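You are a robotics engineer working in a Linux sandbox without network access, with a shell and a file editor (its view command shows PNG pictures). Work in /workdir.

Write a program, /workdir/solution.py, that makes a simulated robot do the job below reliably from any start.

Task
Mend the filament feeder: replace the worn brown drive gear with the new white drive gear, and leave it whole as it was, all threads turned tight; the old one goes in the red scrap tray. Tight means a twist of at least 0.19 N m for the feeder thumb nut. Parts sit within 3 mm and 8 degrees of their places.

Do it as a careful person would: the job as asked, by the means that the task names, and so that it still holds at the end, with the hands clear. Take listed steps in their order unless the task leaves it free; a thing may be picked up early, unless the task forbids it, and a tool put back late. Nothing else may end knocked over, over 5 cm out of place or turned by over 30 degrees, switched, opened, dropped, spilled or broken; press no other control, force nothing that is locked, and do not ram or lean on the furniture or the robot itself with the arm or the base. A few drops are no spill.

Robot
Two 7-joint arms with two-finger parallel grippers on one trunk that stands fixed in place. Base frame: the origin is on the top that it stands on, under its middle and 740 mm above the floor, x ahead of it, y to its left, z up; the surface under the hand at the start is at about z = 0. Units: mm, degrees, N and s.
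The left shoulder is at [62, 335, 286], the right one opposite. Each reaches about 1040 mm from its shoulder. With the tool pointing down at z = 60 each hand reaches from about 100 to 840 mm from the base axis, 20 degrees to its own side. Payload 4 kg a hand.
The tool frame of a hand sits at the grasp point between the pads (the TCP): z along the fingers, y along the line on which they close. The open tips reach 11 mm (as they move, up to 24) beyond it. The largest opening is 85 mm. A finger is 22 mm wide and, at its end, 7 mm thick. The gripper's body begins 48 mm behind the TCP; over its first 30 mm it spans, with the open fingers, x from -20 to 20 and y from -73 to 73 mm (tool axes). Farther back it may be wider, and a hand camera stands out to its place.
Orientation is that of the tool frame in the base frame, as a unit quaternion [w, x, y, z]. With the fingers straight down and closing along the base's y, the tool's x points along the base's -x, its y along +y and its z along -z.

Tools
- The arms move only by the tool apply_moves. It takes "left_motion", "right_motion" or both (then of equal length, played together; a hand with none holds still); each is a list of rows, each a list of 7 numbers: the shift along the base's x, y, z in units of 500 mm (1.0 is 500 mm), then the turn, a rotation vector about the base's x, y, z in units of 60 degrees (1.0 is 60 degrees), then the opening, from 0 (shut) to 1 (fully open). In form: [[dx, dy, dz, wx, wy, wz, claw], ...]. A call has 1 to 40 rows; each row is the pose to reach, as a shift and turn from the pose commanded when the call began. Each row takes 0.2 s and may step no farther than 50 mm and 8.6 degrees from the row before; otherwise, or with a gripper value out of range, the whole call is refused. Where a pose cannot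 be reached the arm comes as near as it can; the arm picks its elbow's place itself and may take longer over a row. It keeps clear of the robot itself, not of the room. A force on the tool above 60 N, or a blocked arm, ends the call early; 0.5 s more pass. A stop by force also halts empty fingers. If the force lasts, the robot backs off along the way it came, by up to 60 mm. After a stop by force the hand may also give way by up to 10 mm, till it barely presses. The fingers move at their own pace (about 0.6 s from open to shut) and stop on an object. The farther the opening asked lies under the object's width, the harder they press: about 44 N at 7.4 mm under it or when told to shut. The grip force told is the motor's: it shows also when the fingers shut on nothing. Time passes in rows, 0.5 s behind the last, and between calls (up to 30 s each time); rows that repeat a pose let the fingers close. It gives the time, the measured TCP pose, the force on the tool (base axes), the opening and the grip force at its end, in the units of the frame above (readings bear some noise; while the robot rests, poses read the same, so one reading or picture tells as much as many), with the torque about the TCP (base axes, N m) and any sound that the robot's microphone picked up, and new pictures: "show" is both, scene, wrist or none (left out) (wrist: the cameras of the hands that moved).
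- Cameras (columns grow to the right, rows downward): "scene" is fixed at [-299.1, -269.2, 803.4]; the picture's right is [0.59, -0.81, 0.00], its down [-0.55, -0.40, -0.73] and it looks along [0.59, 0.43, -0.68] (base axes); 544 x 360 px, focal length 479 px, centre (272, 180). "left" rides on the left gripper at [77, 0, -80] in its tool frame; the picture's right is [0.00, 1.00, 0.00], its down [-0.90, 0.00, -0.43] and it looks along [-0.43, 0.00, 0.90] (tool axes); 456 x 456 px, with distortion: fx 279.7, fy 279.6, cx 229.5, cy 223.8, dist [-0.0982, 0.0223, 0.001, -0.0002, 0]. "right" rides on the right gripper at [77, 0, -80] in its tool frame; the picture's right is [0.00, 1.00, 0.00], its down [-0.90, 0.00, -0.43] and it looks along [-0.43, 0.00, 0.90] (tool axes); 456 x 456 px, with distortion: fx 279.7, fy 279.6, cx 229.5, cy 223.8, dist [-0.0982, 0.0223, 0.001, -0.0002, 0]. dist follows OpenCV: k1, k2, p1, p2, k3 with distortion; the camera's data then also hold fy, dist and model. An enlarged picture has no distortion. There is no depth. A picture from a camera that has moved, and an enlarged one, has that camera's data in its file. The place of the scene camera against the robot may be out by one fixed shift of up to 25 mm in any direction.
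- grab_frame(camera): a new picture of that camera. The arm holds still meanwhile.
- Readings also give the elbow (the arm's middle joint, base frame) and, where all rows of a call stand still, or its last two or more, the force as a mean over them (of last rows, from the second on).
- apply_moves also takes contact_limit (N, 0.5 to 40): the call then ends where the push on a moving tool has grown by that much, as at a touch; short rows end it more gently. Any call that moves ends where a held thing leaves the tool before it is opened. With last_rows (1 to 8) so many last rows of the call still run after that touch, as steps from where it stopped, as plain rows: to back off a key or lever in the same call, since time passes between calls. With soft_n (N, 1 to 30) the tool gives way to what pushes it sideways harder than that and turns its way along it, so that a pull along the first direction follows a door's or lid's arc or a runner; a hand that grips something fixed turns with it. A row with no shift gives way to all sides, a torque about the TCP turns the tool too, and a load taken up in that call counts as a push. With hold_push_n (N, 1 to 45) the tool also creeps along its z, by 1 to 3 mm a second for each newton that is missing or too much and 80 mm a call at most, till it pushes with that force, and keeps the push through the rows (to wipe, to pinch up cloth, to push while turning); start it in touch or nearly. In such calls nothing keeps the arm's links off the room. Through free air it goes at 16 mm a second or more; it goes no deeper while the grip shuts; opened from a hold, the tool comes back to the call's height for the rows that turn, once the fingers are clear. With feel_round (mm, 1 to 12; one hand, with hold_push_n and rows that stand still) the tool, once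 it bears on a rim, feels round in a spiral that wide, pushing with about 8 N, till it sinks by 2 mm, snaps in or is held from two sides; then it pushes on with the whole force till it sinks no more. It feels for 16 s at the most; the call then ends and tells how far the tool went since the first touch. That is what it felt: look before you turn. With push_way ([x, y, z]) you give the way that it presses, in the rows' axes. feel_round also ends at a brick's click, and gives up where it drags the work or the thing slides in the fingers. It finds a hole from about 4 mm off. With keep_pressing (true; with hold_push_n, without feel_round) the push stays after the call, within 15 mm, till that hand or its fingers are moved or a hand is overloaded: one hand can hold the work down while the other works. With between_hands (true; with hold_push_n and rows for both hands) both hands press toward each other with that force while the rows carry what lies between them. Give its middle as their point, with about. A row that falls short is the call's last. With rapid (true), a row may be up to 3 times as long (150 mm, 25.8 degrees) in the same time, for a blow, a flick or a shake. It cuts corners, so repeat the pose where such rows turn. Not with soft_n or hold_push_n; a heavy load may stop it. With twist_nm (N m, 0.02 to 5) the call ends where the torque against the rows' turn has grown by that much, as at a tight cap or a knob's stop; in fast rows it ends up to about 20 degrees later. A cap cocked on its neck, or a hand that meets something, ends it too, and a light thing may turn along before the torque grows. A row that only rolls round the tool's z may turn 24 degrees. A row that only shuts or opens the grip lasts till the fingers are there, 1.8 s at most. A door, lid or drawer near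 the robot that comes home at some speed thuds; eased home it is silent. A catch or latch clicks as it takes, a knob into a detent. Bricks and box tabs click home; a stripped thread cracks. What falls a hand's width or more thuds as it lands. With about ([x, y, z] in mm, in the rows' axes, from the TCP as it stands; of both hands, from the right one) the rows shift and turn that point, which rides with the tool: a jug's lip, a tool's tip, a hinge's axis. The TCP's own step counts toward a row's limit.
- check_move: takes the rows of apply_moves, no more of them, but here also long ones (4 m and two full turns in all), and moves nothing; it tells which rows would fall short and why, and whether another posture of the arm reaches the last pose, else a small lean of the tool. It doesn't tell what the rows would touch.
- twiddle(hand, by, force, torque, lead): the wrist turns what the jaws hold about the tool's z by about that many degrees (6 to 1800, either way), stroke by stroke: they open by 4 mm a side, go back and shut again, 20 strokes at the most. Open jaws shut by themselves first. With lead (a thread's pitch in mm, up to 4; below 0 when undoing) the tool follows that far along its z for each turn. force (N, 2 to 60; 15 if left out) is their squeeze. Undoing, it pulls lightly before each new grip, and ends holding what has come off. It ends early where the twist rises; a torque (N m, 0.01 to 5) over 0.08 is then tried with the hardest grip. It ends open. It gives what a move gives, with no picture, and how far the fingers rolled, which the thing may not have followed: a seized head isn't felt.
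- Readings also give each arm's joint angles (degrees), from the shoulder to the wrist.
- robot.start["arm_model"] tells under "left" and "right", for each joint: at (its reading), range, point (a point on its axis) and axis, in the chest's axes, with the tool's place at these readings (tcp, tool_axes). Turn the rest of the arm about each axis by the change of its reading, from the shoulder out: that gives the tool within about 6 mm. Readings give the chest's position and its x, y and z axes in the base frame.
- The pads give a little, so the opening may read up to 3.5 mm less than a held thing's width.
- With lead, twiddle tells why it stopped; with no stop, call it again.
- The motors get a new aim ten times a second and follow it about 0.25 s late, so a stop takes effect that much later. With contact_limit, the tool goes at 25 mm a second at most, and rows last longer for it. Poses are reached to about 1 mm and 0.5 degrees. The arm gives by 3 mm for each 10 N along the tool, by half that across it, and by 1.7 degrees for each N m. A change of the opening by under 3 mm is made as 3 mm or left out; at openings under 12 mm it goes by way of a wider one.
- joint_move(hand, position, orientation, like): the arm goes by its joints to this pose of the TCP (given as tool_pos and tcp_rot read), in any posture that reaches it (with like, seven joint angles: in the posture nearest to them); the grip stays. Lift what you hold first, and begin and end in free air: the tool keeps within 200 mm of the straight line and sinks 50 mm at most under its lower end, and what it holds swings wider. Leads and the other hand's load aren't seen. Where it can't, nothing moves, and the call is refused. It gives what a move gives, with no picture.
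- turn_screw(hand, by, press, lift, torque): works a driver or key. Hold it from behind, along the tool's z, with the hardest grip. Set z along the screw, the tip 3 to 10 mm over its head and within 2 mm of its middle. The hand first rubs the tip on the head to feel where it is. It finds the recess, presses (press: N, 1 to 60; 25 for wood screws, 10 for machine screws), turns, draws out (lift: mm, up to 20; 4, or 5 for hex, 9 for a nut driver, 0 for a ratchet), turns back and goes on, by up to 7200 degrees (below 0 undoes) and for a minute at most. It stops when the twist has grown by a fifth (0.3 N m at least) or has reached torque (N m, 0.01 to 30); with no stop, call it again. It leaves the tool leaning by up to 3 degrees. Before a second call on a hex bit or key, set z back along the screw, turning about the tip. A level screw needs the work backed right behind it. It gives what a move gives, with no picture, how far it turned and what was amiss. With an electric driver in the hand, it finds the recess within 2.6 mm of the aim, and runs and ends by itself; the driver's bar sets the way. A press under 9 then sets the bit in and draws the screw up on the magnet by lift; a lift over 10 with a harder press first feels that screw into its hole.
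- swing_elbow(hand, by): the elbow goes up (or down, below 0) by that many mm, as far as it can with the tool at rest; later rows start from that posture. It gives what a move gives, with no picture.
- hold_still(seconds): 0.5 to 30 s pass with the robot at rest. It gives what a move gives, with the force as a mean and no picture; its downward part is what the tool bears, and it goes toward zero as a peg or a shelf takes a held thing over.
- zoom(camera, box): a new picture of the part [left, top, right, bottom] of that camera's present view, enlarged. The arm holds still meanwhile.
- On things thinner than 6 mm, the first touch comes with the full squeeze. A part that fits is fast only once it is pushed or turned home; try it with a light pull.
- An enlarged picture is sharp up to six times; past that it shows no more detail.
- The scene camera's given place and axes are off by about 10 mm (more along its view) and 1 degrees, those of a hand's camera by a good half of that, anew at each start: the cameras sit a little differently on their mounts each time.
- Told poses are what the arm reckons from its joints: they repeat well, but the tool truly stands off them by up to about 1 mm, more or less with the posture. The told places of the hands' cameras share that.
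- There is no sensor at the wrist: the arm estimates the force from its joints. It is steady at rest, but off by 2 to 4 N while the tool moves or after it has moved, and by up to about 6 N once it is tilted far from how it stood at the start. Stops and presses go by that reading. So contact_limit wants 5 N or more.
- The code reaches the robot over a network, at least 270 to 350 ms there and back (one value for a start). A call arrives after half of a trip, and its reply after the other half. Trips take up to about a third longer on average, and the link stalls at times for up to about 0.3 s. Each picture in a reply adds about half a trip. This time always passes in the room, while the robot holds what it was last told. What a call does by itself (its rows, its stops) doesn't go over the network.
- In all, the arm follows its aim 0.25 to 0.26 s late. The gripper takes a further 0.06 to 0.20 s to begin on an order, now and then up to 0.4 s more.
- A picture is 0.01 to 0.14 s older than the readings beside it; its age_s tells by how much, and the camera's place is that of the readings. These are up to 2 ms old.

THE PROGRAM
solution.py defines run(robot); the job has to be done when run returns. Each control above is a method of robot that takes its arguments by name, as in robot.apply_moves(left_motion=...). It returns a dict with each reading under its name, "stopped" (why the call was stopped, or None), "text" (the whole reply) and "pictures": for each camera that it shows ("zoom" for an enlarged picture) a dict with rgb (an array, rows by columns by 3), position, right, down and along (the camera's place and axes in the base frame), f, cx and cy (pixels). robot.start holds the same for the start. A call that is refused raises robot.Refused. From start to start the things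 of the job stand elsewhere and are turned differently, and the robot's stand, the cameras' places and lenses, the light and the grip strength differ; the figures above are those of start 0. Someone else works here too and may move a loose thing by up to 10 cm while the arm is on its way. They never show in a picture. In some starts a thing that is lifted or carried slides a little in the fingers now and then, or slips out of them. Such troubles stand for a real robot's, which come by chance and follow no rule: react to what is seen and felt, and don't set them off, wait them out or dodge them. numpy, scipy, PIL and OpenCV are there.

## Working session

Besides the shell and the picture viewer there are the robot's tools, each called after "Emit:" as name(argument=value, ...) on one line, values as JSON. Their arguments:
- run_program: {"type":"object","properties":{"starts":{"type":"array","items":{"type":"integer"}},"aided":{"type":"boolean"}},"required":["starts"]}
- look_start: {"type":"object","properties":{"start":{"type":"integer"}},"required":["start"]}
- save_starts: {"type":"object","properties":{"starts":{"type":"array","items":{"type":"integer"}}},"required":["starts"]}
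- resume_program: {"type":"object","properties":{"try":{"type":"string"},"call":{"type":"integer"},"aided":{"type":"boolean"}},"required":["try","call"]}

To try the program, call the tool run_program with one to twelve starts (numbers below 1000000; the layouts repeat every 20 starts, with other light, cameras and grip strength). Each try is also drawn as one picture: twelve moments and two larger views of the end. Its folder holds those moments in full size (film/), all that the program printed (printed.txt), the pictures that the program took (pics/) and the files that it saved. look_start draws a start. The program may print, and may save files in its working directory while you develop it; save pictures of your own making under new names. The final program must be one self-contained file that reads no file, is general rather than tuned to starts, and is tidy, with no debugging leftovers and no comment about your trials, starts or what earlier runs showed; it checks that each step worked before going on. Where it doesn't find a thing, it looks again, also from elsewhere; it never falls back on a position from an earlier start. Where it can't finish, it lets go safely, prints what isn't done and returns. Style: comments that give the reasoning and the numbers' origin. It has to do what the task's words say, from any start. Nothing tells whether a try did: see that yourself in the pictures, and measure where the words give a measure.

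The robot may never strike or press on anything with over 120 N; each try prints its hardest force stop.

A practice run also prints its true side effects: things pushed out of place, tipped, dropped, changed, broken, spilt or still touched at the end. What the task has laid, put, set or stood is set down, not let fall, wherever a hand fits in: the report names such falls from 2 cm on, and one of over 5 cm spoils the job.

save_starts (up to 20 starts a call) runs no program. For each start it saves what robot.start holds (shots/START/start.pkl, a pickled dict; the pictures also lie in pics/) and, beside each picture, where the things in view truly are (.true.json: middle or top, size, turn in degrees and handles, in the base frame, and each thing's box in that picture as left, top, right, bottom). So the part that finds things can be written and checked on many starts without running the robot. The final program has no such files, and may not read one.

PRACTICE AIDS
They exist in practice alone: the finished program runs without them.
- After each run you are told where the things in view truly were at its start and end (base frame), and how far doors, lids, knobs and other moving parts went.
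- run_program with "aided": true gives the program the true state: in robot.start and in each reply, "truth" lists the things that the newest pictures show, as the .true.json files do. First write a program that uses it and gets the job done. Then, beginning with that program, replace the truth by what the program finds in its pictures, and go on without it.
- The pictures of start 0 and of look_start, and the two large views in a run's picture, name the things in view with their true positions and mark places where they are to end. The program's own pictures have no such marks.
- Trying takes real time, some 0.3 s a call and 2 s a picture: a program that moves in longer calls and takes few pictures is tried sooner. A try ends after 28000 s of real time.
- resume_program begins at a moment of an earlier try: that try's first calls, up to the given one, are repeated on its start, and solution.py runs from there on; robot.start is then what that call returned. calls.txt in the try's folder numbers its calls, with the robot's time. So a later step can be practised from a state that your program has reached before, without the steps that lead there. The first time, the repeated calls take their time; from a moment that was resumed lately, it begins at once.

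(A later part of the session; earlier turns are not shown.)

```bash
cd /workdir; cat src/d_parts.py src/e_bench.py
```

```text
# ---------------------------------------------------------------------------
# The things of the job. Sizes were measured in enlarged hand-camera pictures;
# each thing's z runs up from its foot.
# ---------------------------------------------------------------------------

class Shape:
    """What a thing looks like.

    A turned thing is made of `drums` (radius, bottom, top), which hide its
    farther edges; its flutes or teeth repeat every `period` degrees. An oblong
    thing is made of `boxes` (length, width, top), the largest first. `in_hand` is
    how well the wires match at least when they lie right on the part in the fingers.
    """

    def __init__(self, wires, height, drums=(), period=None, boxes=(), in_hand=0.5):
        self.wires, self.height, self.drums, self.period, self.boxes = wires, height, drums, period, boxes
        self.in_hand = in_hand
        self.middle = np.array([0, 0, height / 2])
        self.radius = float(np.hypot(*wires.points[:, :2].T).max())

    def spins(self):
        """Turns about z, close enough together that one of them lays the flutes or teeth right."""
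        return [0.0] if self.period is None else np.arange(5) * self.period / 5

    def bulk(self):
        """Points that span the thing."""
        if self.boxes:
            length, width, _ = self.boxes[0]
            return lattice(around(length / 2, length / 24), around(width / 2, width / 8), [0, self.height])
        return np.vstack([self.wires.points[::3]] + [ring(radius, bottom).points for radius, bottom, _ in self.drums])

    def seen_from(self, view, position, rotation):
        """The edges, in the thing's own axes, that this view can see."""
        eye = (view.position - position) @ rotation
        wires = self.wires
        if math.hypot(*eye[:2]) > abs(eye[2]):
            # From the side, the drums' outlines count as well.
            for radius, bottom, top in self.drums:
                side = line((0, radius + 0.3, bottom), (0, radius + 0.3, top), 1.0).repeated(2)
                wires += side.placed(0, turn('z', heading(eye)))
        start, ray = wires.points, eye - wires.points
        a = (ray[:, :2] ** 2).sum(1) + 1e-9
        b = (ray[:, :2] * start[:, :2]).sum(1) / a
        hidden = np.zeros(len(start), bool)
        for radius, bottom, top in self.drums:
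            # The stretches of each sight line inside the drum's wall and between its faces.
            half = np.sqrt(np.maximum(b * b - ((start[:, :2] ** 2).sum(1) - radius ** 2) / a, 0))
            faces = (np.array([[bottom + 0.2], [top - 0.2]]) - start[:, 2]) / (ray[:, 2] + 1e-9)
            hidden |= np.maximum(np.maximum(-b - half, faces.min(0)), 0) < np.minimum(-b + half, faces.max(0))
        return wires.only(~hidden & view.inside(view.project(start @ rotation.T + position)))


def fluted(radius, depth, flutes, *heights):
    return joined([ring(radius, z, count=6 * flutes, flutes=flutes, depth=depth) for z in heights])


WHEEL = Shape(fluted(15.2, 0.8, 12, 10, 19) + ring(8, 0), 19, [(7.7, 0, 10), (14.2, 10, 19)], 30)
NUT = Shape(fluted(12.0, 0.4, 20, 5, 14) + ring(3.2, 14, count=48) + ring(3.2, 0) + ring(7.5, 0),
            14, [(7.2, 0, 5), (11.4, 5, 14)], 18)
BEARING = Shape(joined([ring(9.3, z, count=48) for z in (0.6, 6.4)] + [ring(r, z) for r in (4.55, 5.5) for z in (0, 7)])
                + ring(11, 0.5), 7, [(10.6, 0.5, 6.4)])
TOOTH = joined([line((28.5, 1.3 * side, z), (31.5, 0.7 * side, z)) for side in (1, -1) for z in (14.7, 21.5)])
GEAR = Shape(TOOTH.repeated(30) + ring(4.1, 32, count=48) + ring(9.4, 32, count=48) + ring(27.2, 22.2, count=60)
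             + ring(4.1, 0) + ring(8, 0) + ring(27.2, 14, count=60),
             32, [(7.7, 0, 14), (27, 14, 22.2), (9.1, 22.2, 32)], 12, in_hand=0.33)
# Rails hide the middle of the cover's long edges.
COVER_RIM = frame(168, 40, 5)
COVER_RIM = COVER_RIM.only(abs(COVER_RIM.points[:, 0]) > 47)
COVER = Shape(COVER_RIM + (ring(4.4, 5, 20, 20) + ring(3.7, 5, 72, 16)).repeated(2), 12,
              boxes=[(168, 40, 5), (88, 40, 12)])
TRAY = Shape(frame(120, 100, 28), 28, boxes=[(120, 100, 28)])
TRAY_FLOOR = 4.0

# The feeder's own axes: x along the cover, toward the wheel, from under the cover's middle.
WHEEL_TOP = ring(15.2, 103, 20, 40)
FEEDER_END = (COVER_RIM.only(COVER_RIM.points[:, 0] > 0).placed([0, 0, 74])
              + ring(12, 93, 72) + ring(3.2, 93, 72, 20))
FEEDER_PIECES = [WHEEL_TOP, FEEDER_END, FEEDER_END.placed(0, turn('z', 180))]
CLOSED_FEEDER = joined(FEEDER_PIECES) + ring(4.4, 79, -20, 24)
# Its fixed parts, as boxes (length, width, top) and as posts (x, radius, top).
FEEDER_BOXES = [(190, 100, 7), (176, 72, 34)]
FEEDER_POSTS = [(-20, 4, 78), (20, 12, 57), (20, 3, 98), (72, 7, 74), (-72, 7, 74), (72, 3, 86), (-72, 3, 86)]


class Thing:
    """A loose thing, and where it was last known to be."""

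    def __init__(self, name, shape, colour):
        self.name, self.shape, self.colour = name, shape, colour
        self.position, self.rotation = None, np.eye(3)
        self.mounted = False  # on its shaft or stud
        self.dropped = False  # it left the fingers, so it may lie any way up

    @property
    def middle(self):
        return self.position + self.rotation @ self.shape.middle


class Post:
    """A shaft or stud at `station` along the feeder, which ends at the height `top`.

    The arm's and the camera's errors change with the posture, but they repeat. So
    the post's `place` is noted anew when a part is gripped on it, along with the
    hand's `bearing`, and parts go back on at that place and bearing.
    """

    def __init__(self, station, top):
        self.station, self.top = station, top
        self.place, self.bearing = None, None


class Part(Thing):
    """A part of the feeder.

    A light push takes its foot down its `post` to `rest`; it is home at `seat`.
    It is gripped across `width`, with the fingertips `tips` over its foot.
    """

    def __init__(self, name, shape, colour, post, rest, seat, width, tips):
        super().__init__(name, shape, colour)
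        self.post, self.rest, self.seat = post, rest, seat
        self.width, self.tips = width, tips


def best_pose(shape, view, position, rotations, shifts):
    """Of these rotations about the thing's middle, and these shifts, the pose that matches best."""
    middle = position + rotations[0] @ shape.middle
    best = (-1.0, position, rotations[0])
    for rotation in rotations:
        foot = middle - rotation @ shape.middle
        wires = shape.seen_from(view, foot, rotation)
        if len(wires.points) >= 20:
            scores = view.match(wires.placed(foot, rotation), shifts)
            if scores.max() > best[0]:
                best = (float(scores.max()), foot + shifts[scores.argmax()], rotation)
    return best


def fit_pose(shape, views, position, rotation, spread, axes=np.eye(3)):
    """Refines a pose; gives (match, position, rotation).

    `spread` is how far it may shift along, and turn about, each of `axes`.
    """
    wires = [shape.seen_from(view, position, rotation) for view in views]
    if min(len(seen.points) for seen in wires) < 20:
        return 0.0, position, rotation

    def pose(values):
        turned = from_vector(axes @ values[3:]) @ rotation
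        return position + axes @ values[:3] + (rotation - turned) @ shape.middle, turned

    def model(values):
        placing = pose(values)
        return [(view, seen.placed(*placing)) for view, seen in zip(views, wires)]

    values = fit_edges(model, np.zeros(6), np.array(spread, float))
    return (float(np.mean([view.match(edges)[0] for view, edges in model(values)])), *pose(values))


# ---------------------------------------------------------------------------
# The bench from above: colours, free table, and how high things stand
# ---------------------------------------------------------------------------

class Grid:
    """Level cells over a part of the bench: rows along x, columns along y."""

    def __init__(self, low, high, step):
        self.low, self.step = np.array(low[:2], float), step
        xs, ys = (np.arange(low[k], high[k] + step / 2, step) for k in range(2))
        self.shape = (len(xs), len(ys))
        self.cells = lattice(xs, ys, [0]).reshape(*self.shape, 3)

    def index(self, points):
        cell = np.rint((np.asarray(points)[..., :2] - self.low) / self.step).astype(int)
        return tuple(np.clip(cell[..., k], 0, self.shape[k] - 1) for k in range(2))

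    def flatten(self, view, image, z):
        """An image of this view as it would look from straight above, for things at height z."""
        return sample(image, view.project(self.cells + z * UP))

    def disc(self, centre, radius):
        return np.hypot(self.cells[..., 0] - centre[0], self.cells[..., 1] - centre[1]) <= radius

    def box(self, centre, angle, length, width):
        local = (self.cells - at_height(centre, 0)) @ turn('z', angle)
        return (abs(local[..., 0]) <= length / 2) & (abs(local[..., 1]) <= width / 2)


# All that the arm can get at in front of the robot, and a hand's width round it.
BENCH = Grid((-100, -620), (760, 620), 2.0)
# Over the leaflet on its stand (266 mm), the tallest thing on the bench.
TALL = 280

# Hue and its tolerance (degrees), least and most saturation. The bounds leave
# room for the light's colour cast.
HUES = {'red': (-3, 14, 0.5, 1.0), 'orange': (19, 10, 0.55, 1.0), 'yellow': (44, 12, 0.45, 1.0),
        'brown': (27, 12, 0.33, 0.68), 'dark red': (0, 18, 0.35, 1.0)}


def coloured(view, colour):
    """For each pixel, from 0 to 1, whether it has this colour."""
    hue, saturation, value = np.moveaxis(cv2.cvtColor(view.rgb.astype(np.float32) / 255, cv2.COLOR_RGB2HSV), -1, 0)
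    if colour in HUES:
        middle, spread, least, most = HUES[colour]
        return ((abs(wrap(hue - middle)) <= spread) & (saturation >= least) & (saturation <= most)
                & (value > 0.15)).astype(np.float32)
    # Black and white go by the grey table, which fills most of any picture's lighter half.
    share = value / np.percentile(value, 65)
    ramp = (share - 0.95) / 0.3 if colour == 'white' else (0.75 - share) / 0.25
    return (np.clip(ramp, 0, 1) * (saturation < 0.35)).astype(np.float32)


def bare_table(view):
    """The pixels that show table: the largest stretch that no sharp edge crosses."""
    dx, dy = view.gradients()
    slope = np.sqrt((dx * dx + dy * dy).mean(2))
    # The table's grain and the camera's noise set the median; outlines stand well over it.
    floor = max(0.7, np.median(slope))
    labels, _ = ndimage.label(slope > 2.6 * floor, np.ones((3, 3)))
    edges = np.isin(labels, labels[slope > 5.5 * floor])
    # Edges are widened by 5 pixels to seal their gaps, and the table then gets 4 of them back.
    labels, _ = ndimage.label(ndimage.distance_transform_edt(~edges) > 5)
    table = labels == 1 + np.bincount(labels.ravel())[1:].argmax()
    return (ndimage.distance_transform_edt(~table) <= 4).astype(np.float32)


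def carve(views):
    """How high anything can stand in each cell of the bench.

    Where a view sees table through a point in the air, that point is empty. What
    no view has seen through counts as tall.
    """
    coarse = Grid(BENCH.low, BENCH.cells[-1, -1], 2 * BENCH.step)
    tables = [bare_table(view) for view in views]
    heights = np.full(coarse.shape, TALL, np.float32)
    unseen = np.ones(coarse.shape, bool)
    for z in range(0, TALL, 10):
        points = coarse.cells[unseen] + z * UP
        votes = np.sum([sample(table, view.project(points)) > 0.5 for view, table in zip(views, tables)], 0)
        # One view alone may miss a flat grey thing, so bare table takes two.
        empty = votes >= (2 if z == 0 else 1)
        heights[coarse.index(points[empty])] = z
        unseen[coarse.index(points[empty])] = False
    return heights[coarse.index(BENCH.cells)]


def rectangles(view, colour, z, length, width):
    """Centre and heading of each patch of this colour that has about this size at height z."""
    mask = BENCH.flatten(view, coloured(view, colour), z) > 0.5
    # Closing bridges what stands on the patch, such as the wheel on the cover.
    labels, _ = ndimage.label(cv2.morphologyEx(mask.astype(np.uint8), cv2.MORPH_CLOSE, np.ones((7, 7))))
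    for label in np.flatnonzero(np.bincount(labels.ravel())[1:] * BENCH.step ** 2 > 0.4 * length * width) + 1:
        centre, sides, angle = cv2.minAreaRect(BENCH.cells[labels == label][:, :2].astype(np.float32))
        # A seen side wall makes a patch larger, a blurred rim smaller.
        if -14 < max(sides) - length < 24 and -10 < min(sides) - width < 28:
            yield at_height(centre, 0), angle + (90 if sides[1] > sides[0] else 0)


def patches(views, colour, radius, z):
    """Places, the likeliest first, where a patch of this colour and radius stands out at height z."""
    size = round(1.6 * radius / BENCH.step) | 1
    scores = []
    for view in views:
        mask = BENCH.flatten(view, coloured(view, colour), z)
        inner, outer = cv2.blur(mask, (size, size)), cv2.blur(mask, (2 * size + 1, 2 * size + 1))
        scores.append(np.maximum(inner - outer, 0))
    # Two views must agree where there are two, which fades what lies at other heights.
    score = np.sort(scores, 0)[-2:].mean(0)
    peaks = (score == ndimage.maximum_filter(score, size + 2)) & (score > 0.05)
    return [cell + z * UP for cell in BENCH.cells[peaks][np.argsort(-score[peaks])]]
```

```bash
cd /workdir; cat src/f_arm.py
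```

```text
# ---------------------------------------------------------------------------
# The arm and its camera
# ---------------------------------------------------------------------------

class Trouble(Exception):
    """A step went wrong; a fresh look and another try may mend it."""


WIDEST = 85.0
# Rows take 0.2 s: steps in mm a row.
FREE_STEP, CARRY_STEP, SLOW_STEP = 45.0, 28.0, 4.0
# The force reading is off by up to 4 N in motion, so a touch is told from 6.5 N.
TOUCH = 6.5


def posture(bearing, lean=0.0):
    """The tool's axes, fingers down: the camera toward `bearing`, the wrist leaning that way by `lean`."""
    return turn('z', bearing - 180) @ turn('y', -lean) @ np.diag([-1.0, 1.0, -1.0])


def finger_reach(opening):
    """How far the tips stand beyond the TCP; measured by touching the table."""
    return float(np.interp(opening, [32, 40, 60, WIDEST], [24, 23, 19.5, 11]))


def hand_points(opening):
    """Points on the hand's underside, in tool axes."""
    half, tips = opening / 2, finger_reach(opening)

    def slab(x_low, x_high, y_low, y_high, z):
        xs = np.linspace(x_low, x_high, 2 + int((x_high - x_low) / 5))
        ys = np.linspace(y_low, y_high, 2 + int((y_high - y_low) / 5))
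        return lattice(xs, np.r_[ys, -ys], [z])

    return np.vstack([
        slab(-11, 11, half, half + 8, tips), slab(-12, 12, half, half + 16, tips - 12),  # fingers
        slab(-16, 16, half, half + 32, tips - 35), slab(-20, 20, 0, min(half + 48, 73), -36),  # their links
        slab(-60, 45, 0, 40, -75), slab(45, 110, 0, 20, -66),  # body and camera
        *(ring(58, z).points for z in (-130, -200, -280))])  # wrist


class Arm:
    """One arm, steered by position, bearing and lean from its measured pose."""

    def __init__(self, robot, side):
        self.robot, self.side, self.reading = robot, side, robot.start
        self.foot = np.add(robot.start['chest position'], robot.start['arm_model'][side]['point'][0])
        self.opening = WIDEST
        self.heard = ''

    def read(self, name):
        return np.array(self.reading[f'{self.side}_{name}'], float)

    @property
    def position(self):
        return self.read('tool_pos')

    @property
    def rotation(self):
        return Rotation.from_quat(np.roll(self.read('tcp_rot'), -1)).as_matrix()

    @property
    def width(self):
        return float(self.read('gripper_width'))

    @property
    def bearing(self):
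        """Counted on past a full turn as the wrist is: joint 7 is about the bearing less the arm's heading."""
        wrist = heading(self.position - self.foot) + self.read('joint angles')[6]
        return wrist + wrap(heading(self.rotation[:, 1]) + 90 - wrist)

    @property
    def lean(self):
        local = posture(self.bearing).T @ self.rotation[:, 2]
        return -math.degrees(math.atan2(local[0], local[2]))

    def unwound(self, bearing, position):
        """This bearing within the wrist's range at `position`, or None near the range's ends (175)."""
        ahead = heading(position - self.foot)
        return ahead + wrap(bearing - ahead) if abs(wrap(bearing - ahead)) < 165 else None

    def call(self, control, **arguments):
        self.reading = getattr(self.robot, control)(**arguments)
        self.heard += ' '.join(line for line in self.reading['text'].splitlines() if line.startswith('heard'))
        return self.reading

    def rows(self, poses):
        """Rows for a list of (position, bearing, lean)."""
        rows = []
        for position, bearing, lean in poses:
            turned = to_vector(posture(bearing, lean) @ self.rotation.T)
            if abs(turned[2] - (bearing - self.bearing)) > 180:
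                # Past half a turn the shortest rotation vector points the wrong way round.
                turned *= 1 - 360 / np.linalg.norm(turned)
            rows.append([*map(float, (position - self.position) / 500), *map(float, turned / 60), self.opening / WIDEST])
        return rows

    @staticmethod
    def between(start, end, step, turn_step):
        """Poses from after `start` up to `end`."""
        count = math.ceil(max(np.linalg.norm(end[0] - start[0]) / step, 1e-3,
                              math.hypot(end[1] - start[1], end[2] - start[2]) / turn_step))
        return [tuple(a + (b - a) * k / count for a, b in zip(start, end)) for k in range(1, count + 1)]

    @property
    def pose(self):
        return self.position, self.bearing, self.lean

    def play(self, rows, **options):
        """Runs rows; tells whether a touch that was asked for ended them."""
        stopped = self.call('apply_moves', **{f'{self.side}_motion': rows}, **options)['stopped']
        if stopped and 'as much as was asked' not in stopped:
            raise Trouble(stopped)
        return bool(stopped)

    def move(self, position, bearing=None, lean=None, step=FREE_STEP, tolerance=1.5):
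        """Goes straight to a pose.

        After a push the commanded pose lies deeper than the measured one, and an
        unreachable pose is missed silently, so the move is repeated until it holds.
        """
        goal = (np.asarray(position, float), self.bearing if bearing is None else bearing,
                self.lean if lean is None else lean)
        arrivals = 0
        while arrivals < 3:
            poses = self.between(self.pose, goal, step, 7.5)
            # A row's turn is a rotation vector, so a call stays under half a turn.
            count = 20 if abs(goal[1] - self.bearing) > 150 else 40
            before = self.pose
            self.play(self.rows(poses[:count]))
            stuck = np.linalg.norm(self.position - before[0]) < 5 and abs(self.bearing - before[1]) < 5
            arrivals += len(poses) <= count or stuck
            miss = np.linalg.norm(self.position - goal[0])
            twist = np.linalg.norm(to_vector(posture(*goal[1:]) @ self.rotation.T))
            if miss <= tolerance and twist <= tolerance:
                return
        if max(miss, twist) > max(tolerance, 2.0):
            raise Trouble(f'the {self.side} hand stays {miss:.0f} mm and {twist:.0f} degrees short of its aim')

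    def rise(self, z, step=FREE_STEP):
        if z > self.position[2] + 1:
            self.move(at_height(self.position, z), step=step)

    def feel(self, position, bearing=None, lean=None, limit=TOUCH, step=3.0):
        """Goes slowly toward a pose until something is touched; tells whether it was."""
        goal = (position, self.bearing if bearing is None else bearing, self.lean if lean is None else lean)
        step = max(step, np.linalg.norm(position - self.position) / 39)
        return self.play(self.rows(self.between(self.pose, goal, step, 2.0)), contact_limit=limit)

    def nudge(self, shift):
        """Shifts the commanded pose, so that the pull on something that holds adds up from call to call."""
        self.play([[*map(float, shift / 500), 0.0, 0.0, 0.0, self.opening / WIDEST]] * 2)

    def push(self, force, seconds):
        self.play([[0.0] * 6 + [self.opening / WIDEST]] * round(5 * seconds), hold_push_n=force)

    def set_fingers(self, opening):
        self.opening = opening
        self.play([[0.0] * 6 + [opening / WIDEST]] * 2)

    def tidy_elbow(self):
        """Brings the elbow back up once it has wandered aside (joint 3), before a joint runs into its end."""
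        if abs(self.read('joint angles')[2]) > 50:
            self.call('swing_elbow', hand=self.side, by=200)

    def can_go(self, waypoints):
        """Whether the arm follows these poses from where it is."""
        poses = [self.pose]
        for waypoint in waypoints:
            poses += self.between(poses[-1], waypoint, 150, 45)
        return 'every row is in reach' in self.robot.check_move(**{f'{self.side}_motion': self.rows(poses[1:])})['text']

    def twiddle(self, **arguments):
        """Gives the reason why it stopped; empty if it ran on to its end."""
        reading = self.call('twiddle', hand=self.side, **arguments)
        self.opening = 0.0 if self.read('grasp_force') > 5 else self.width
        return ' '.join([line for line in reading['text'].splitlines() if line.startswith('stopped')])


class Camera:
    """The camera on an arm's hand."""

    def __init__(self, arm):
        self.arm, self.mount = arm, np.zeros(6)
        first = View(arm.reading['pictures'][arm.side], self.mount)
        self.data = first.picture
        self.offset, self.axes = (first.position - arm.position) @ arm.rotation, arm.rotation.T @ first.told_axes

    def whole(self):
        return View(self.arm.robot.grab_frame(camera=self.arm.side)['pictures'][self.arm.side], self.mount)

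    def close(self, points, margin):
        """An enlarged picture of these points, with `margin` mm round them."""
        # The arm creeps by half a millimetre after a move; picture and reading have to agree.
        self.arm.call('hold_still', seconds=0.5)
        points = np.reshape(points, (-1, 3))
        right, down, along = (self.arm.rotation @ self.axes).T
        now = View(dict(self.data, position=self.arm.position + self.arm.rotation @ self.offset,
                        right=right, down=down, along=along), self.mount)
        pixels, side = now.project(points), min(now.rgb.shape[:2])
        low, high = pixels.min(0), pixels.max(0)
        # Past six times an enlargement shows no more.
        size = int(np.clip((high - low).max() + 2 * margin / now.pixel_size(points.mean(0)), side / 5, side))
        left, top = (int(corner) for corner in np.clip((low + high - size) / 2, 0, side - size))
        reply = self.arm.robot.zoom(camera=self.arm.side, box=[left, top, left + size, top + size])
        return View(reply['pictures']['zoom'], self.mount)
```

```bash
cd /workdir; cat src/g_workplace.py
```

```text
# ---------------------------------------------------------------------------
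# The workplace: what stands where, how to get there, and how to find things
# ---------------------------------------------------------------------------

# A wire model on its thing matches 0.45 to 0.85; on anything else it stays under this.
MATCHED = 0.36
# How high a small thing that is no part of the job may stand; the spare gear's peg is 18 mm.
SMALL = 20.0


class Workplace:
    """The right arm, with what it has seen of the bench."""

    def __init__(self, robot):
        self.arm, self.other_arm = Arm(robot, 'right'), Arm(robot, 'left')
        self.camera = Camera(self.arm)
        self.fixed = np.zeros(BENCH.shape, np.float32)
        self.feeder_place, self.feeder_heading = None, None
        self.things = []
        # The part in the fingers, and its foot and axes in tool axes.
        self.held, self.hold_position, self.hold_rotation = None, None, None
        self.lean_error = 0.0

    def on_feeder(self, station, z):
        return self.feeder_place + turn('z', self.feeder_heading) @ [station, 0, z]

    # ----- Room for the hand -----

    def chart(self, views):
        """Draws the height map of all that stays where it is."""
        fixed = carve(views)
        # The views cannot see behind the feeder, the tray and the robot; their real shapes stand in for that.
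        feet = (self.arm.foot, self.other_arm.foot, np.zeros(3))
        known = BENCH.box(self.feeder_place, self.feeder_heading, 270, 180) | (BENCH.cells[..., 0] < 70)
        for foot in feet:
            known |= BENCH.disc(foot, 130)
        for view in views:
            for centre, angle in rectangles(view, 'red', TRAY.height, *TRAY.boxes[0][:2]):
                known |= BENCH.box(centre, angle, 180, 160)
        # Nor can they tell how high a small thing is. Under 130 mm across, it only marks the table as taken.
        cores = ndimage.distance_transform_edt((fixed > 0) & ~known) * BENCH.step > 65
        low = known | (ndimage.distance_transform_edt(~cores) * BENCH.step > 100)
        fixed[low] = np.minimum(fixed[low], 1)
        for foot in feet:
            fixed[BENCH.disc(foot, 48)] = TALL
        for length, width, top in FEEDER_BOXES:
            stamp(fixed, BENCH.box(self.feeder_place, self.feeder_heading, length, width), top)
        for station, radius, top in FEEDER_POSTS:
            stamp(fixed, BENCH.disc(self.on_feeder(station, 0), radius), top)
        self.fixed = fixed

    def heights(self, margin, without=None):
        """The height map with the loose things in it, each widened by `margin`."""
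        heights = self.fixed.copy()
        for thing in self.things:
            if thing.position is not None and thing not in (without, self.held):
                for cells, top in footprints(thing):
                    stamp(heights, cells, top)
        size = 2 * round(margin / BENCH.step) + 1
        return cv2.dilate(heights, cv2.getStructuringElement(cv2.MORPH_ELLIPSE, (size, size)))

    def underside(self, opening, loaded=True):
        """Points of the hand, and of what it holds, in tool axes."""
        points = hand_points(self.arm.width if self.held else opening)
        if self.held and loaded:
            points = np.vstack([points, self.held.shape.bulk() @ self.hold_rotation.T + self.hold_position])
        return points

    @staticmethod
    def headroom(heights, points, pose):
        points = points @ posture(*pose[1:]).T + pose[0]
        return float((points[:, 2] - heights[BENCH.index(points)]).min())

    def route(self, goal, opening, heights):
        """Up, across and down to a pose, crossing 10 mm over whatever is on the way."""
        start, points = self.arm.pose, self.underside(max(opening, self.arm.opening))
        level = self.arm.between((at_height(start[0], 0), *start[1:]), (at_height(goal[0], 0), *goal[1:]), 10, 6)
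        cruise = 10 - min(self.headroom(heights, points, pose) for pose in level)
        return [(at_height(pose[0], max(cruise, pose[0][2])), *pose[1:]) for pose in (start, goal)] + [goal]

    def travel(self, goals, opening=0.0, without=None, above=0.0):
        """Goes to `above` mm over the first of these poses that has room and is in reach, and gives that pose.

        Only the hand needs room there: what it holds is meant to touch.
        """
        tight, loose = self.heights(2, without), np.maximum(self.heights(10), SMALL)
        points, detours = self.underside(opening, loaded=False), []

        def routes():
            for position, bearing, lean in goals:
                goal = (position, self.arm.unwound(bearing, position), lean)
                if goal[1] is not None and self.headroom(tight, points, goal) > -0.5:
                    way = self.route((position + above * UP, *goal[1:]), opening, loose) + [goal]
                    # 190 mm clears the feeder with any load; a higher way is a last resort.
                    if way[1][0][2] <= max(190, position[2] + above + 1):
                        yield way
                    else:
                        detours.append(way)
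            yield from sorted(detours, key=lambda way: way[1][0][2])

        self.arm.tidy_elbow()
        way = next((way for way in routes() if self.arm.can_go(way)), None)
        if way is None:
            raise Trouble('the hand has no room there or does not reach')
        step = CARRY_STEP if self.held else FREE_STEP
        self.arm.rise(way[0][0][2], step)
        if not self.held:
            self.arm.opening = opening
        self.arm.move(*way[1], step=step)
        if way[1][0][2] > way[2][0][2] + 1:
            self.arm.move(*way[2], step=step)
        return way[3]

    def bearings(self, first=None):
        """Bearings all round, the nearest to `first` first; along the feeder if none is given."""
        first = self.feeder_heading if first is None else first
        return [first + turned for turned in sorted(range(-180, 180, 30), key=abs)]

    # ----- Looking -----

    def look_down_on(self, point, distance, aside=0.0, bearings=None):
        """Brings the camera over a point, `aside` mm past it, as near to `distance` as there is room."""
        opening = self.arm.opening if self.held else WIDEST
        self.travel(((point + (distance + higher) * UP - posture(bearing) @ (self.camera.offset - [aside, 0, 0]),
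                      bearing, 0.0) for higher in (0, 40, 100, 200) for bearing in bearings or self.bearings()),
                    opening)

    def survey(self, second_round=False):
        """Pictures of the whole bench, with the hand and its load over the tallest thing."""
        if not self.held:
            self.arm.opening = WIDEST
        self.arm.rise(TALL + 50)
        # Looking away from the robot, then back at it from farther out, all within the 600 mm that the
        # upright hand reaches with ease at this height. The fingers hide each picture's lower corners.
        stops = [(340, -380, 130), (310, -160, 170), (270, 40, 180), (240, 225, 180),
                 (380, 160, 20), (410, -80, 10), (420, -330, 0)]
        views = []
        for x, y, bearing in stops:
            position = np.array([x, y, TALL + 50.0]) + second_round * np.array([35, -45, 0])
            pose = (position, self.arm.unwound(bearing, position), 0.0)
            self.arm.tidy_elbow()
            if pose[1] is not None and self.arm.can_go([pose]):
                self.arm.move(*pose)
                views.append(self.camera.whole())
        return views

    def find_feeder(self):
        """Finds the feeder, and with it how the camera sits on its mount."""
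        for second_round in (False, True):
            views, guesses = self.survey(second_round), []
            for view in views:
                yellow = coloured(view, 'yellow')
                # The wheel tells the cover's two ends apart; the pictures on the leaflet are too small.
                for centre, angle in rectangles(view, 'orange', 79, *COVER.boxes[0][:2]):
                    for turned in (angle, angle + 180):
                        rim = WHEEL_TOP.placed(centre, turn('z', turned)).points
                        share = sample(yellow, view.project((rim + rim.mean(0)) / 2)).mean()
                        # The steepest view has the least error from the heights.
                        if share > 0.5:
                            guesses.append((gap(centre, view.position), centre, turned))
            for _, place, turned in sorted(guesses, key=lambda guess: guess[0])[:2]:
                self.feeder_place, self.feeder_heading = place, wrap(turned)
                self.chart(views)
                if self.calibrate():
                    for view in views:
                        view.remount(self.camera.mount)
                    self.chart(views)
                    return views
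        raise Trouble('the feeder was not found')

    def calibrate(self):
        """Fits the feeder's place and the camera's mount together.

        The told camera is off by about 6 mm, the parts need half a millimetre. The
        views differ in bearing, height and place so that no error can pass for another.
        """
        guess = (self.feeder_place, turn('z', self.feeder_heading))
        views, sightings = [], []
        for station, z, turned in ((0, 250, 0), (50, 175, -10), (50, 175, -80), (0, 175, -150), (0, 250, -150),
                                   (-50, 175, -80), (-50, 175, 10)):
            try:
                self.travel([(self.on_feeder(station, z + higher), bearing, 0.0) for higher in (0, 50)
                             for bearing in self.bearings(self.feeder_heading + turned)[:5]], WIDEST)
            except Trouble:
                continue
            view = self.camera.close(CLOSED_FEEDER.placed(*guess).points, 18)
            views.append(view)
            # The whole feeder may show too large or turned; its small pieces are found one by one in spite of that.
            for piece in FEEDER_PIECES:
                wires = piece.placed(*guess)
                pixels = view.project(wires.points + view.search(wires, 22))
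                if view.inside(pixels).mean() > 0.8:
                    sightings.append((view, piece.points[::6], pixels[::6]))
        if len(views) < 4:
            return False

        def placing(values):
            for view in views:
                view.remount(values)
            return at_height(values[6:8], 0), turn('z', values[8])

        def model(values):
            placed = CLOSED_FEEDER.placed(*placing(values))
            return [(view, placed) for view in views]

        def misses(values):
            place, rotation = placing(values)
            return np.concatenate([(view.project(points @ rotation.T + place) - pixels).ravel() / 2
                                   for view, points, pixels in sightings] + [(values - start) / spread])

        start = np.r_[np.zeros(6), self.feeder_place[:2], self.feeder_heading]
        spread = np.array([6, 6, 10, 1, 1, 1, 15, 15, 5])
        rough = least_squares(misses, least_squares(misses, start, loss='soft_l1').x, loss='cauchy').x
        values = fit_edges(model, rough, spread, (7, 5, 4, 3, 2))
        # Over all views the true feeder matches by 0.55 and more.
        if np.mean([view.match(placed.only(view.inside(view.project(placed.points))))[0]
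                    for view, placed in model(values)]) < 0.45:
            return False
        self.camera.mount = values[:6]
        self.feeder_place, self.feeder_heading = at_height(values[6:8], 0), values[8]
        return True

    def has_colour(self, thing, view, position, rotation):
        """Whether the picture shows the thing's colour where the thing would be."""
        points = (0.75 * (thing.shape.bulk() - thing.shape.middle) + thing.shape.middle) @ rotation.T + position
        pixels = view.project(points)
        return sample(coloured(view, thing.colour), pixels[view.inside(pixels)]).sum() > 0.15 * len(points)

    def accept(self, thing, view, match, position, rotation):
        """Takes a fitted pose for the thing's if it matches and is not its twin's."""
        twins = [other for other in self.things if other is not thing and other.shape is thing.shape
                 and other.position is not None and np.linalg.norm(other.position - position) < 8]
        if match < MATCHED or twins or not self.has_colour(thing, view, position, rotation):
            return False
        thing.position, thing.rotation, thing.dropped = position, rotation, False
        return True

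    def see_standing(self, thing, foot):
        """Looks from above whether the thing stands upright near this place."""
        shape = thing.shape
        top = foot + shape.height * UP
        if shape.boxes:
            self.look_down_on(top, 230, aside=shape.radius - 45)
            view = self.camera.close(top, shape.radius + 30)
            # An oblong looks the same both ways round; it is taken to have turned the least.
            was = heading(thing.rotation[:, 0])
            guesses = [(centre + foot[2] * UP, was + wrap(angle - was, 180) + around(4.5, 1.5)) for centre, angle
                       in rectangles(view, thing.colour, top[2], *shape.boxes[0][:2])]
        else:
            self.look_down_on(top, 190)
            view = self.camera.close(top, shape.radius + 16)
            guesses = [(foot, heading(thing.rotation[:, 0]) + np.array(shape.spins()))]
        steps = around(10, 1.6 * view.pixel_size(top))
        for place, angles in guesses:
            _, position, rotation = best_pose(shape, view, place, [turn('z', angle) for angle in angles],
                                              lattice(steps, steps, [0]))
            if self.accept(thing, view, *fit_pose(shape, [view], position, rotation, [2, 2, 0.01, 0.01, 0.01, 5])):
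                thing.mounted = False
                return True
        return False

    def see_mounted(self, part, approach=True):
        """Looks whether the part is on its shaft or stud, and how high. The camera's slant shows the height."""
        shape, post = part.shape, part.post
        seat = at_height(post.place, part.seat)
        if approach:
            self.travel([(at_height(seat, z), bearing, 0.0) for z in (165, 205) for bearing in self.bearings()], WIDEST)
        view = self.camera.close([seat, at_height(seat, post.top + shape.height)], shape.radius + 4)
        rotations = [turn('z', heading(part.rotation[:, 0]) + spin) for spin in shape.spins()]
        _, position, rotation = best_pose(shape, view, seat, rotations, lattice(
            around(0.9, 0.3), around(0.9, 0.3), np.arange(-1, post.top - part.seat + 1, 0.4)))
        match, position, rotation = fit_pose(shape, [view], position, rotation, [0.5, 0.5, 3, 0.5, 0.5, 5])
        # The part is on the axis, so what the fit puts off it along the sight line is really height.
        sight = view.position - position - shape.height * UP
        position = at_height(seat, position[2] - sight[2] * ((position - seat)[:2] @ sight[:2]) / (sight[:2] @ sight[:2]))
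        if post.bearing is None and position[2] < part.seat + 3:
            # Until the post's place has been noted, its error shows as a false height of up to 2 mm.
            position = seat
        if self.accept(part, view, match, position, turn('z', heading(rotation[:, 0]))):
            part.mounted = True
            return True
        return False

    def search(self, thing, views):
        """Takes a close look at each likely patch in these pictures."""
        radius = min(thing.shape.radius, 35)
        z = 0.7 * thing.shape.height
        for place in patches(views, thing.colour, radius, z)[:4]:
            try:
                if self.see_standing(thing, at_height(place, 0)):
                    return True
            except Trouble:
                continue
        return False

    def locate(self, thing):
        """Makes sure where a thing is: where it was left, else near there, else anywhere on the bench."""
        last, mounted = thing.position, thing.mounted
        if last is not None:
            if self.see_mounted(thing) if mounted else self.see_standing(thing, last):
                return
            thing.position, thing.mounted = None, False
            views = []
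            for bearing in (0, -120):
                self.look_down_on(at_height(last, 0), 330, aside=60, bearings=self.bearings(self.feeder_heading + bearing))
                views.append(self.camera.whole())
            if self.search(thing, views):
                return
        if not any(self.search(thing, self.survey(second_round)) for second_round in (False, True)):
            raise Trouble(f'the {thing.name} was not found')


def stamp(heights, cells, top):
    heights[cells] = np.maximum(heights[cells], top)


def footprints(thing):
    """The cells that a loose thing covers, each lot with its top."""
    shape, foot = thing.shape, thing.position
    if tilt(thing.rotation) > 5:
        points = shape.bulk() @ thing.rotation.T + foot
        return [(BENCH.disc(thing.middle, shape.radius), points[:, 2].max())]
    # A drum is the solid core; flutes and teeth stand out to the thing's full radius.
    widest = max([radius for radius, _, _ in shape.drums], default=0)
    return ([(BENCH.box(foot, heading(thing.rotation[:, 0]), length, width), foot[2] + top)
             for length, width, top in shape.boxes]
            + [(BENCH.disc(foot, shape.radius if radius == widest else radius), foot[2] + top)
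               for radius, _, top in shape.drums])
```

```bash
cd /workdir; cat src/h_handling.py src/i_job.py
```

```text
# ---------------------------------------------------------------------------
# Holding and carrying
# ---------------------------------------------------------------------------

class Handling(Workplace):
    """Gripping, carrying and setting down."""

    def grip_poses(self, part):
        """Ways to grip a part, the best first. A small lean reaches closer to the arm's own foot."""
        angle = heading(part.rotation[:, 0])
        # In steps of 30 degrees from the feeder's heading the wheel's flutes always come back the same way.
        bearings = [angle, angle + 180] if part.shape.boxes else self.bearings()
        for lean in (0, 8, 16):
            tips = part.position + (part.tips + 11 * math.sin(math.radians(lean))) * UP
            for bearing in bearings:
                yield tips - finger_reach(part.width) * posture(bearing, lean)[:, 2], bearing, lean

    def reach_round(self, part):
        """Brings the open fingers round a part."""
        goal = self.travel(self.grip_poses(part), part.width + 20, without=part,
                           above=max(part.shape.height, SMALL) - part.tips + 6)
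        self.lower(goal[0], f'the fingers met something before they were round the {part.name}')

    def lower(self, position, complaint):
        """Feels the way down to where nothing should be touched. A lone touch may be the reading's noise."""
        if self.arm.feel(position) and self.arm.feel(position) and self.arm.position[2] > position[2] + 1.5:
            raise Trouble(complaint)

    def grip(self, part):
        """Shuts the fingers on a part and notes how it sits in them."""
        self.arm.set_fingers(0)
        if abs(self.arm.width - part.width) > 3.5:
            raise Trouble(f'the fingers did not get the {part.name}')
        self.held, self.lean_error = part, 0.0
        self.hold_position = (part.position - self.arm.position) @ self.arm.rotation
        self.hold_rotation = self.arm.rotation.T @ part.rotation
        # The fingers have centred it between them.
        self.hold_position[1] -= (self.hold_position + self.hold_rotation @ part.shape.middle)[1]
        if self.measure_hold(height_known=True) and part.mounted and part.position[2] < part.seat + 0.1:
            part.post.place, part.post.bearing = at_height(self.held_pose()[0], 0), self.arm.bearing
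        # It still stands upright, so a lean of a degree or two in the picture is the measure's own.
        self.lean_error = np.clip(self.hold_lean - self.arm.lean, -2.5, 2.5)

    def held_pose(self):
        return self.arm.position + self.arm.rotation @ self.hold_position, self.arm.rotation @ self.hold_rotation

    def measure_hold(self, height_known=False):
        """Looks how the part sits in the fingers; tells whether it could be made out.

        The slanted camera cannot tell a shift along the fingers from one across them.
        So what it shows is put down to a level shift while the part's height is known
        from what it stands on, and to sliding down while it hangs.
        """
        part, shape, axes = self.held, self.held.shape, turn('z', self.arm.bearing)
        if self.arm.width < part.width - 5:
            raise Trouble(f'the {part.name} is no longer in the fingers')
        position, rotation = self.held_pose()
        view = self.camera.close(shape.bulk() @ rotation.T + position, 10)
        # The arm has settled a little meanwhile.
        position, rotation = self.held_pose()
        along, across = around(7, 0.2), around(1.2, 0.2)
        shifts = (lattice(along, across, [0]) if height_known else lattice([0], across, along)) @ axes.T
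        # Between flat pads a part may also swing about the line on which they close.
        spread = [2 if height_known else 0.01, 1, 0.01 if height_known else 2, 0.01, 3, 0.01 if shape.boxes else 10]
        match = 0.0
        for swings in ([0], around(30, 4)):
            rotations = [from_vector(swing * axes[:, 1]) @ rotation @ turn('z', spin)
                         for swing in sorted(swings, key=abs) for spin in shape.spins()]
            fitted = fit_pose(shape, [view], *best_pose(shape, view, position, rotations, shifts)[1:], spread, axes)
            if fitted[0] > match + 0.03:
                match, best = fitted[0], fitted[1:]
            if match > shape.in_hand:
                break
        if match < 0.6 * shape.in_hand:
            return False
        self.hold_position = (best[0] - self.arm.position) @ self.arm.rotation
        self.hold_rotation = self.arm.rotation.T @ best[1]
        # The part is truly midway between the fingers: what shows off that is the camera's own error.
        self.camera.mount[0] -= np.clip(self.hold_position[1], -1, 1)
        self.hold_position[1] = 0.0
        return True

    @property
    def hold_lean(self):
        """The lean of the hand at which the held part is upright."""
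        return math.degrees(math.atan2(-self.hold_rotation[0, 2], -self.hold_rotation[2, 2])) - self.lean_error

    def carrying_pose(self, foot, bearing):
        """The hand's pose that has the held part upright with its foot here."""
        # A lean within the measure's own error is left out.
        lean = self.hold_lean if abs(self.hold_lean) > 1.5 else 0.0
        return foot - posture(bearing, lean) @ self.hold_position, bearing, lean

    def let_go(self):
        part = self.held
        position, rotation = self.held_pose()
        part.position, part.rotation, self.held = position, turn('z', heading(rotation[:, 0])), None
        self.arm.set_fingers(part.width + 18)

    def lift(self):
        """Draws the held part slowly off its post or the table."""
        part = self.held
        clear = part.post.top + 6 if part.mounted else part.position[2] + 10
        self.arm.rise(self.arm.position[2] + clear - self.held_pose()[0][2], SLOW_STEP)
        part.mounted = False
        if not self.measure_hold():
            raise Trouble(f'the {part.name} does not sit in the fingers as it should')

    def pick_up(self, part):
        self.reach_round(part)
        self.grip(part)
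        self.lift()

    def set_down(self, places):
        """Stands the held part on the first of these places (foot, bearing) that the hand gets to."""
        part = self.held
        position, bearing, lean = self.travel(
            (self.carrying_pose(foot + 6 * UP, bearing) for foot, bearing in places), above=14)
        foot = position + posture(bearing, lean) @ self.hold_position - 6 * UP
        self.measure_hold()
        self.arm.move(*self.carrying_pose(foot + 10 * UP, bearing), step=10)
        self.lower(self.carrying_pose(foot + 4 * UP, bearing)[0], f'the place for the {part.name} is taken')
        if not self.arm.feel(self.carrying_pose(foot - 7 * UP, bearing)[0], step=2):
            raise Trouble(f'the {part.name} found nothing to stand on')
        self.let_go()
        part.position[2] = foot[2]

    def free_places(self, part):
        """Places on the table with room for the part and the open fingers, the nearest first, each with a bearing."""
        room = ndimage.distance_transform_edt(self.heights(0, part) == 0) * BENCH.step
        loose, cells = self.heights(14, part), BENCH.cells[::5, ::5].reshape(-1, 3)
        reach = np.linalg.norm(cells[:, :2] - self.arm.foot[:2], axis=1)
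        # The upright hand gets down to the table from 240 mm off the arm's foot outward; the
        # camera's look needs 77 mm more. The table's back edge lies just behind the robot.
        cells = cells[(room[BENCH.index(cells)] > 46) & (reach > 300) & (reach < 660) & (cells[:, 0] > 90)]
        cells = cells[np.argsort(np.linalg.norm(cells[:, :2] - self.arm.position[:2], axis=1))]
        points, bulk, given = hand_points(part.width + 20), part.shape.bulk(), []
        for turns in ((0,), (-30, 30, -60, 60, -90, -120)):
            for foot in cells:
                for bearing in self.feeder_heading + np.array(turns):
                    # An oblong part lies along the hand's bearing.
                    if (all(gap(foot, other) > 40 for other in given)
                            and room[BENCH.index(bulk @ turn('z', bearing).T + foot)].min() > 20
                            and self.arm.unwound(bearing, foot) is not None
                            and self.headroom(loose, points, (foot + (part.tips + 24) * UP, bearing, 0)) > 0):
                        given.append(foot)
                        yield foot, bearing

    def put_aside(self):
        self.set_down(self.free_places(self.held))

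    def free_hand(self):
        """Gets the hand empty and clear, setting down what it still holds."""
        part = self.held
        if part and self.arm.width < part.width - 5:
            part.position = at_height(self.held_pose()[0], 0)
            part.dropped, self.held = True, None
            part.mounted = gap(part.position, part.post.place) < 10
        elif part and part.mounted:
            self.let_go()
        elif part:
            self.arm.rise(self.arm.position[2] + 20, SLOW_STEP)
            self.put_aside()
        elif self.arm.opening < self.arm.width - 3:
            self.arm.set_fingers(min(self.arm.width + 15, WIDEST))
        self.arm.rise(self.arm.position[2] + 30, 10)


# ---------------------------------------------------------------------------
# The job
# ---------------------------------------------------------------------------

PITCH = 1.0  # of the M6 studs
# The twist reading scatters by 0.1 N m and a nut keeps some 0.03 N m less than the
# wrist felt, so 0.45 N m is safely over the 0.19 asked for; the thread bears 0.65.
SNUG, TIGHT = 0.3, 0.45


class Job(Handling):

    def __init__(self, robot):
        super().__init__(robot)
        gear_shaft = Post(-20, 78)
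        self.wheel = Part('feed wheel', WHEEL, 'yellow', Post(20, 98), rest=85, seat=84, width=32, tips=6)
        self.nuts = [Part(f'thumb nut by the {end}', NUT, 'black', Post(station, 86), rest=85.5, seat=79, width=24.5, tips=4)
                     for end, station in (('wheel', 72), ('gear', -72))]
        self.cover = Part('gear cover', COVER, 'orange', Post(0, 98), rest=74, seat=74, width=40, tips=1.5)
        self.bearing = Part('thrust bearing', BEARING, 'dark red', gear_shaft, rest=75.5, seat=66, width=22, tips=1.5)
        self.old_gear, self.new_gear = (
            Part(f'{colour} drive gear', GEAR, colour, gear_shaft, rest=34, seat=34, width=19, tips=24)
            for colour in ('brown', 'white'))
        self.tray = Thing('scrap tray', TRAY, 'red')
        self.things = [self.wheel, *self.nuts, self.cover, self.bearing, self.old_gear, self.new_gear, self.tray]

    def steps(self):
        """The leaflet's order: strip the feeder from the top down, and build it up again."""
        kept = [self.wheel, *self.nuts, self.cover, self.bearing]
        return ([('find the feeder, the new gear and the tray', self.get_ready, ())]
                + [(f'take off the {part.name}', self.take_off, (part,)) for part in kept]
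                + [('put the old gear in the tray', self.scrap, ())]
                + [(f'fit the {part.name}', self.put_on, (part,)) for part in [self.new_gear, *reversed(kept)]])

    def get_ready(self):
        # The idle hand waits high up and out to its side.
        self.other_arm.rise(400)
        self.other_arm.move(at_height(self.other_arm.foot + [270, 230, 0], 400))
        views = self.find_feeder()
        for part in (self.wheel, *self.nuts, self.cover, self.bearing, self.old_gear):
            part.post.place = self.on_feeder(part.post.station, 0)
            part.position, part.rotation = at_height(part.post.place, part.seat), turn('z', self.feeder_heading)
            part.mounted = True
        for thing in (self.new_gear, self.tray):
            if not self.search(thing, views):
                self.locate(thing)

    # ----- Taking apart -----

    def unscrew(self, nut):
        """Turns the gripped nut off its stud, about six turns, and ends holding it."""
        self.held = None
        for _ in range(10):
            if 'still held' in self.arm.twiddle(by=-1800, force=15, lead=-PITCH):
                # The hand has followed the nut up, so it sits as it was gripped.
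                self.held = nut
                return
            self.follow_nut(nut)
        raise Trouble(f'the {nut.name} does not come off')

    def follow_nut(self, nut):
        """Sees how far a nut has gone and sets the open fingers round it again, as they may have slipped."""
        self.arm.set_fingers(nut.width + 20)
        if not self.see_mounted(nut, approach=False):
            raise Trouble(f'the {nut.name} is not on its stud')
        self.arm.move(nut.position + (nut.tips + finger_reach(nut.width)) * UP, lean=0, step=SLOW_STEP, tolerance=0.7)

    def ease_bearing(self):
        """Pushes the bearing up its shaft with the old gear, until it lies loose on the shaft's end.

        Its fit takes up to 25 N, all that the pads hold on steel; on the gear's teeth they hold twice that.
        """
        gear, bearing, across = self.old_gear, self.bearing, 2 * self.old_gear.shape.radius
        # The tips go no lower than the teeth, 14 mm over the gear's foot: filament fittings lie below.
        teeth = gear.position + (14 + finger_reach(across)) * UP
        self.travel([(teeth, self.feeder_heading + turned, 0.0) for turned in (0, 180)], WIDEST, without=gear, above=25)
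        self.lower(teeth, 'the fingers met something before they were round the old gear')
        self.arm.set_fingers(0)
        if abs(self.arm.width - across) > 3.5:
            raise Trouble('the fingers did not get the old gear')
        loose = bearing.post.top - 0.5
        # The arm gives by 1 mm for each 2 N or so; 1.5 mm at a time, it pulls 45 N at the most.
        for _ in range(22):
            if self.arm.position[2] - teeth[2] > loose - bearing.seat:
                break
            self.arm.nudge(1.5 * UP)
        self.arm.move(teeth, step=2)
        self.arm.set_fingers(WIDEST)
        if not self.see_mounted(bearing) or bearing.position[2] < loose - 3:
            raise Trouble('the bearing does not come loose')
        bearing.position[2] = loose

    def take_off(self, part):
        self.locate(part)
        if part.mounted:
            if part is self.bearing and part.position[2] < part.rest - 1:
                self.ease_bearing()
            self.reach_round(part)
            self.grip(part)
            if part.shape is NUT:
                self.unscrew(part)
            self.lift()
            self.put_aside()

    def scrap(self):
        gear = self.old_gear
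        self.locate(gear)
        self.pick_up(gear)
        self.locate(self.tray)
        self.set_down((at_height(self.tray.position, TRAY_FLOOR), bearing) for bearing in self.bearings())
        self.locate(gear)
        if gap(gear.position, self.tray.position) > 25:
            raise Trouble('the old gear is not in the tray')

    # ----- Putting together -----

    def slide_on(self, part):
        """Lowers the held part onto its post until a light push takes it no farther."""
        post, rest = part.post, at_height(part.post.place, part.rest)
        first = self.feeder_heading if post.bearing is None else post.bearing
        bearings = [first, first + 180] if part.shape.boxes else self.bearings(first)
        _, bearing, _ = self.travel([self.carrying_pose(rest, bearing) for bearing in bearings],
                                    above=post.top - part.rest + 12)
        # Up to 20 degrees the hand makes up for a swing; a nut has to turn about the tool's own axis.
        if not self.measure_hold() or abs(self.hold_lean) > 20 or part.shape is NUT and (
                abs(self.hold_lean) > 3 or abs(self.hold_position[0]) > 2):
            raise Trouble(f'the {part.name} has slid too far in the fingers')
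        # The shafts' chamfers take up about 1 mm. If it sits on a shaft's end all the same, it is
        # tried a little to each side; if it stops lower down, on teeth or studs, a little turned.
        asides = [radius * turn('z', angle)[:, 0] for radius in (1.0, 2.0) for angle in range(0, 360, 60)]
        turns = [0.6, -0.6, 1.2, -1.2] if part.shape.boxes else [4, -4, 8, -8]
        aside, turned, foot = np.zeros(3), 0.0, post.top
        while True:
            self.arm.move(*self.carrying_pose(at_height(rest, foot + 2.5) + aside, bearing + turned),
                          step=SLOW_STEP, tolerance=0.4)
            # The second, firmer push lets a chamfer draw the hand over.
            for limit, step in ((TOUCH, 3), (14, 1.5)):
                self.arm.feel(self.carrying_pose(rest + aside - 10 * UP, bearing)[0], limit=limit, step=step)
                foot = self.held_pose()[0][2]
                if foot < part.rest + 1.5 and (part is not self.bearing or limit > TOUCH):
                    part.mounted = True
                    return
            if foot < post.top - 3 and turns:
                turned = turns.pop(0)
            elif asides and foot >= post.top - 3:
                aside = asides.pop(0)
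            else:
                raise Trouble(f'the {part.name} does not go on')

    def press(self, part, force):
        """Presses on a part's top with the tips of the nearly shut fingers; they straddle the gear's shaft."""
        top = part.position + (part.shape.height + finger_reach(0)) * UP
        self.travel([(top + UP, bearing, 0.0) for bearing in self.bearings()], 11, without=part, above=10)
        self.arm.feel(top - 2 * UP)
        self.arm.push(force, 2.4)
        self.arm.rise(top[2] + 12, 10)

    def is_home(self, part):
        """The picture gives a part's height to about 0.7 mm."""
        if not self.see_mounted(part):
            raise Trouble(f'the {part.name} is not on the feeder')
        return part.position[2] < part.seat + 1.5

    def press_home(self, part):
        """Push fits take 5 to 45 N. The wheel tells with a snap that it is home."""
        for force in (25, 45, 45):
            self.press(part, force)
            if self.is_home(part) and (part is not self.wheel or 'snap' in self.arm.heard or force == 45):
                return
        raise Trouble(f'the {part.name} does not go home')

    def screw_on(self, nut):
        """Runs a nut down until the twist rises with the nut on the cover, then tightens it."""
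        was_down = False
        for _ in range(7):
            rose = 'rose' in self.arm.twiddle(by=900, force=15, lead=PITCH, torque=SNUG)
            self.follow_nut(nut)
            down = nut.position[2] < nut.seat + 1.5
            # Fingers too weak for the twist asked slip instead; 2.5 more turns leave no doubt then.
            if down and (rose or was_down):
                # The hardest grip slips at 0.35 N m and more, so with or without a stop it is tight.
                self.arm.twiddle(by=90, force=60, lead=PITCH, torque=TIGHT)
                self.arm.set_fingers(nut.width + 20)
                return
            was_down = down
        raise Trouble(f'the {nut.name} does not tighten')

    def put_on(self, part):
        self.locate(part)
        self.arm.heard = ''
        if not part.mounted:
            self.pick_up(part)
            self.slide_on(part)
            if part.shape is NUT:
                part.position, self.held = self.held_pose()[0], None
            else:
                self.let_go()
        elif part.shape is NUT:
            self.reach_round(part)
        if part.shape is NUT:
            self.screw_on(part)
        elif part in (self.bearing, self.wheel):
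            self.is_home(part)
            self.press_home(part)
        if not self.is_home(part):
            raise Trouble(f'the {part.name} is not down on its seat')

    # ----- When a step goes wrong -----

    def carry_out(self, step, arguments):
        """Each step starts with a look, so after trouble it can simply be begun again."""
        reason = None
        for _ in range(8):
            try:
                if reason:
                    self.free_hand()
                return step(*arguments)
            except Trouble as trouble:
                reason = trouble
        raise reason

    def withdraw(self):
        """Leaves the hand empty and clear of everything."""
        for _ in range(3):
            try:
                self.free_hand()
                return self.arm.rise(300)
            except Trouble as trouble:
                print(f'While withdrawing: {trouble}.')


def run(robot):
    job = Job(robot)
    steps = job.steps()
    for done, (_, step, arguments) in enumerate(steps):
        try:
            job.carry_out(step, arguments)
        except (Trouble, robot.Refused) as trouble:
            print(f'Stopped: {trouble}. Not done: ' + '; '.join(name for name, _, _ in steps[done:]) + '.')
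            break
    else:
        print('The feeder is mended and the old gear is in the scrap tray.')
    job.withdraw()
```

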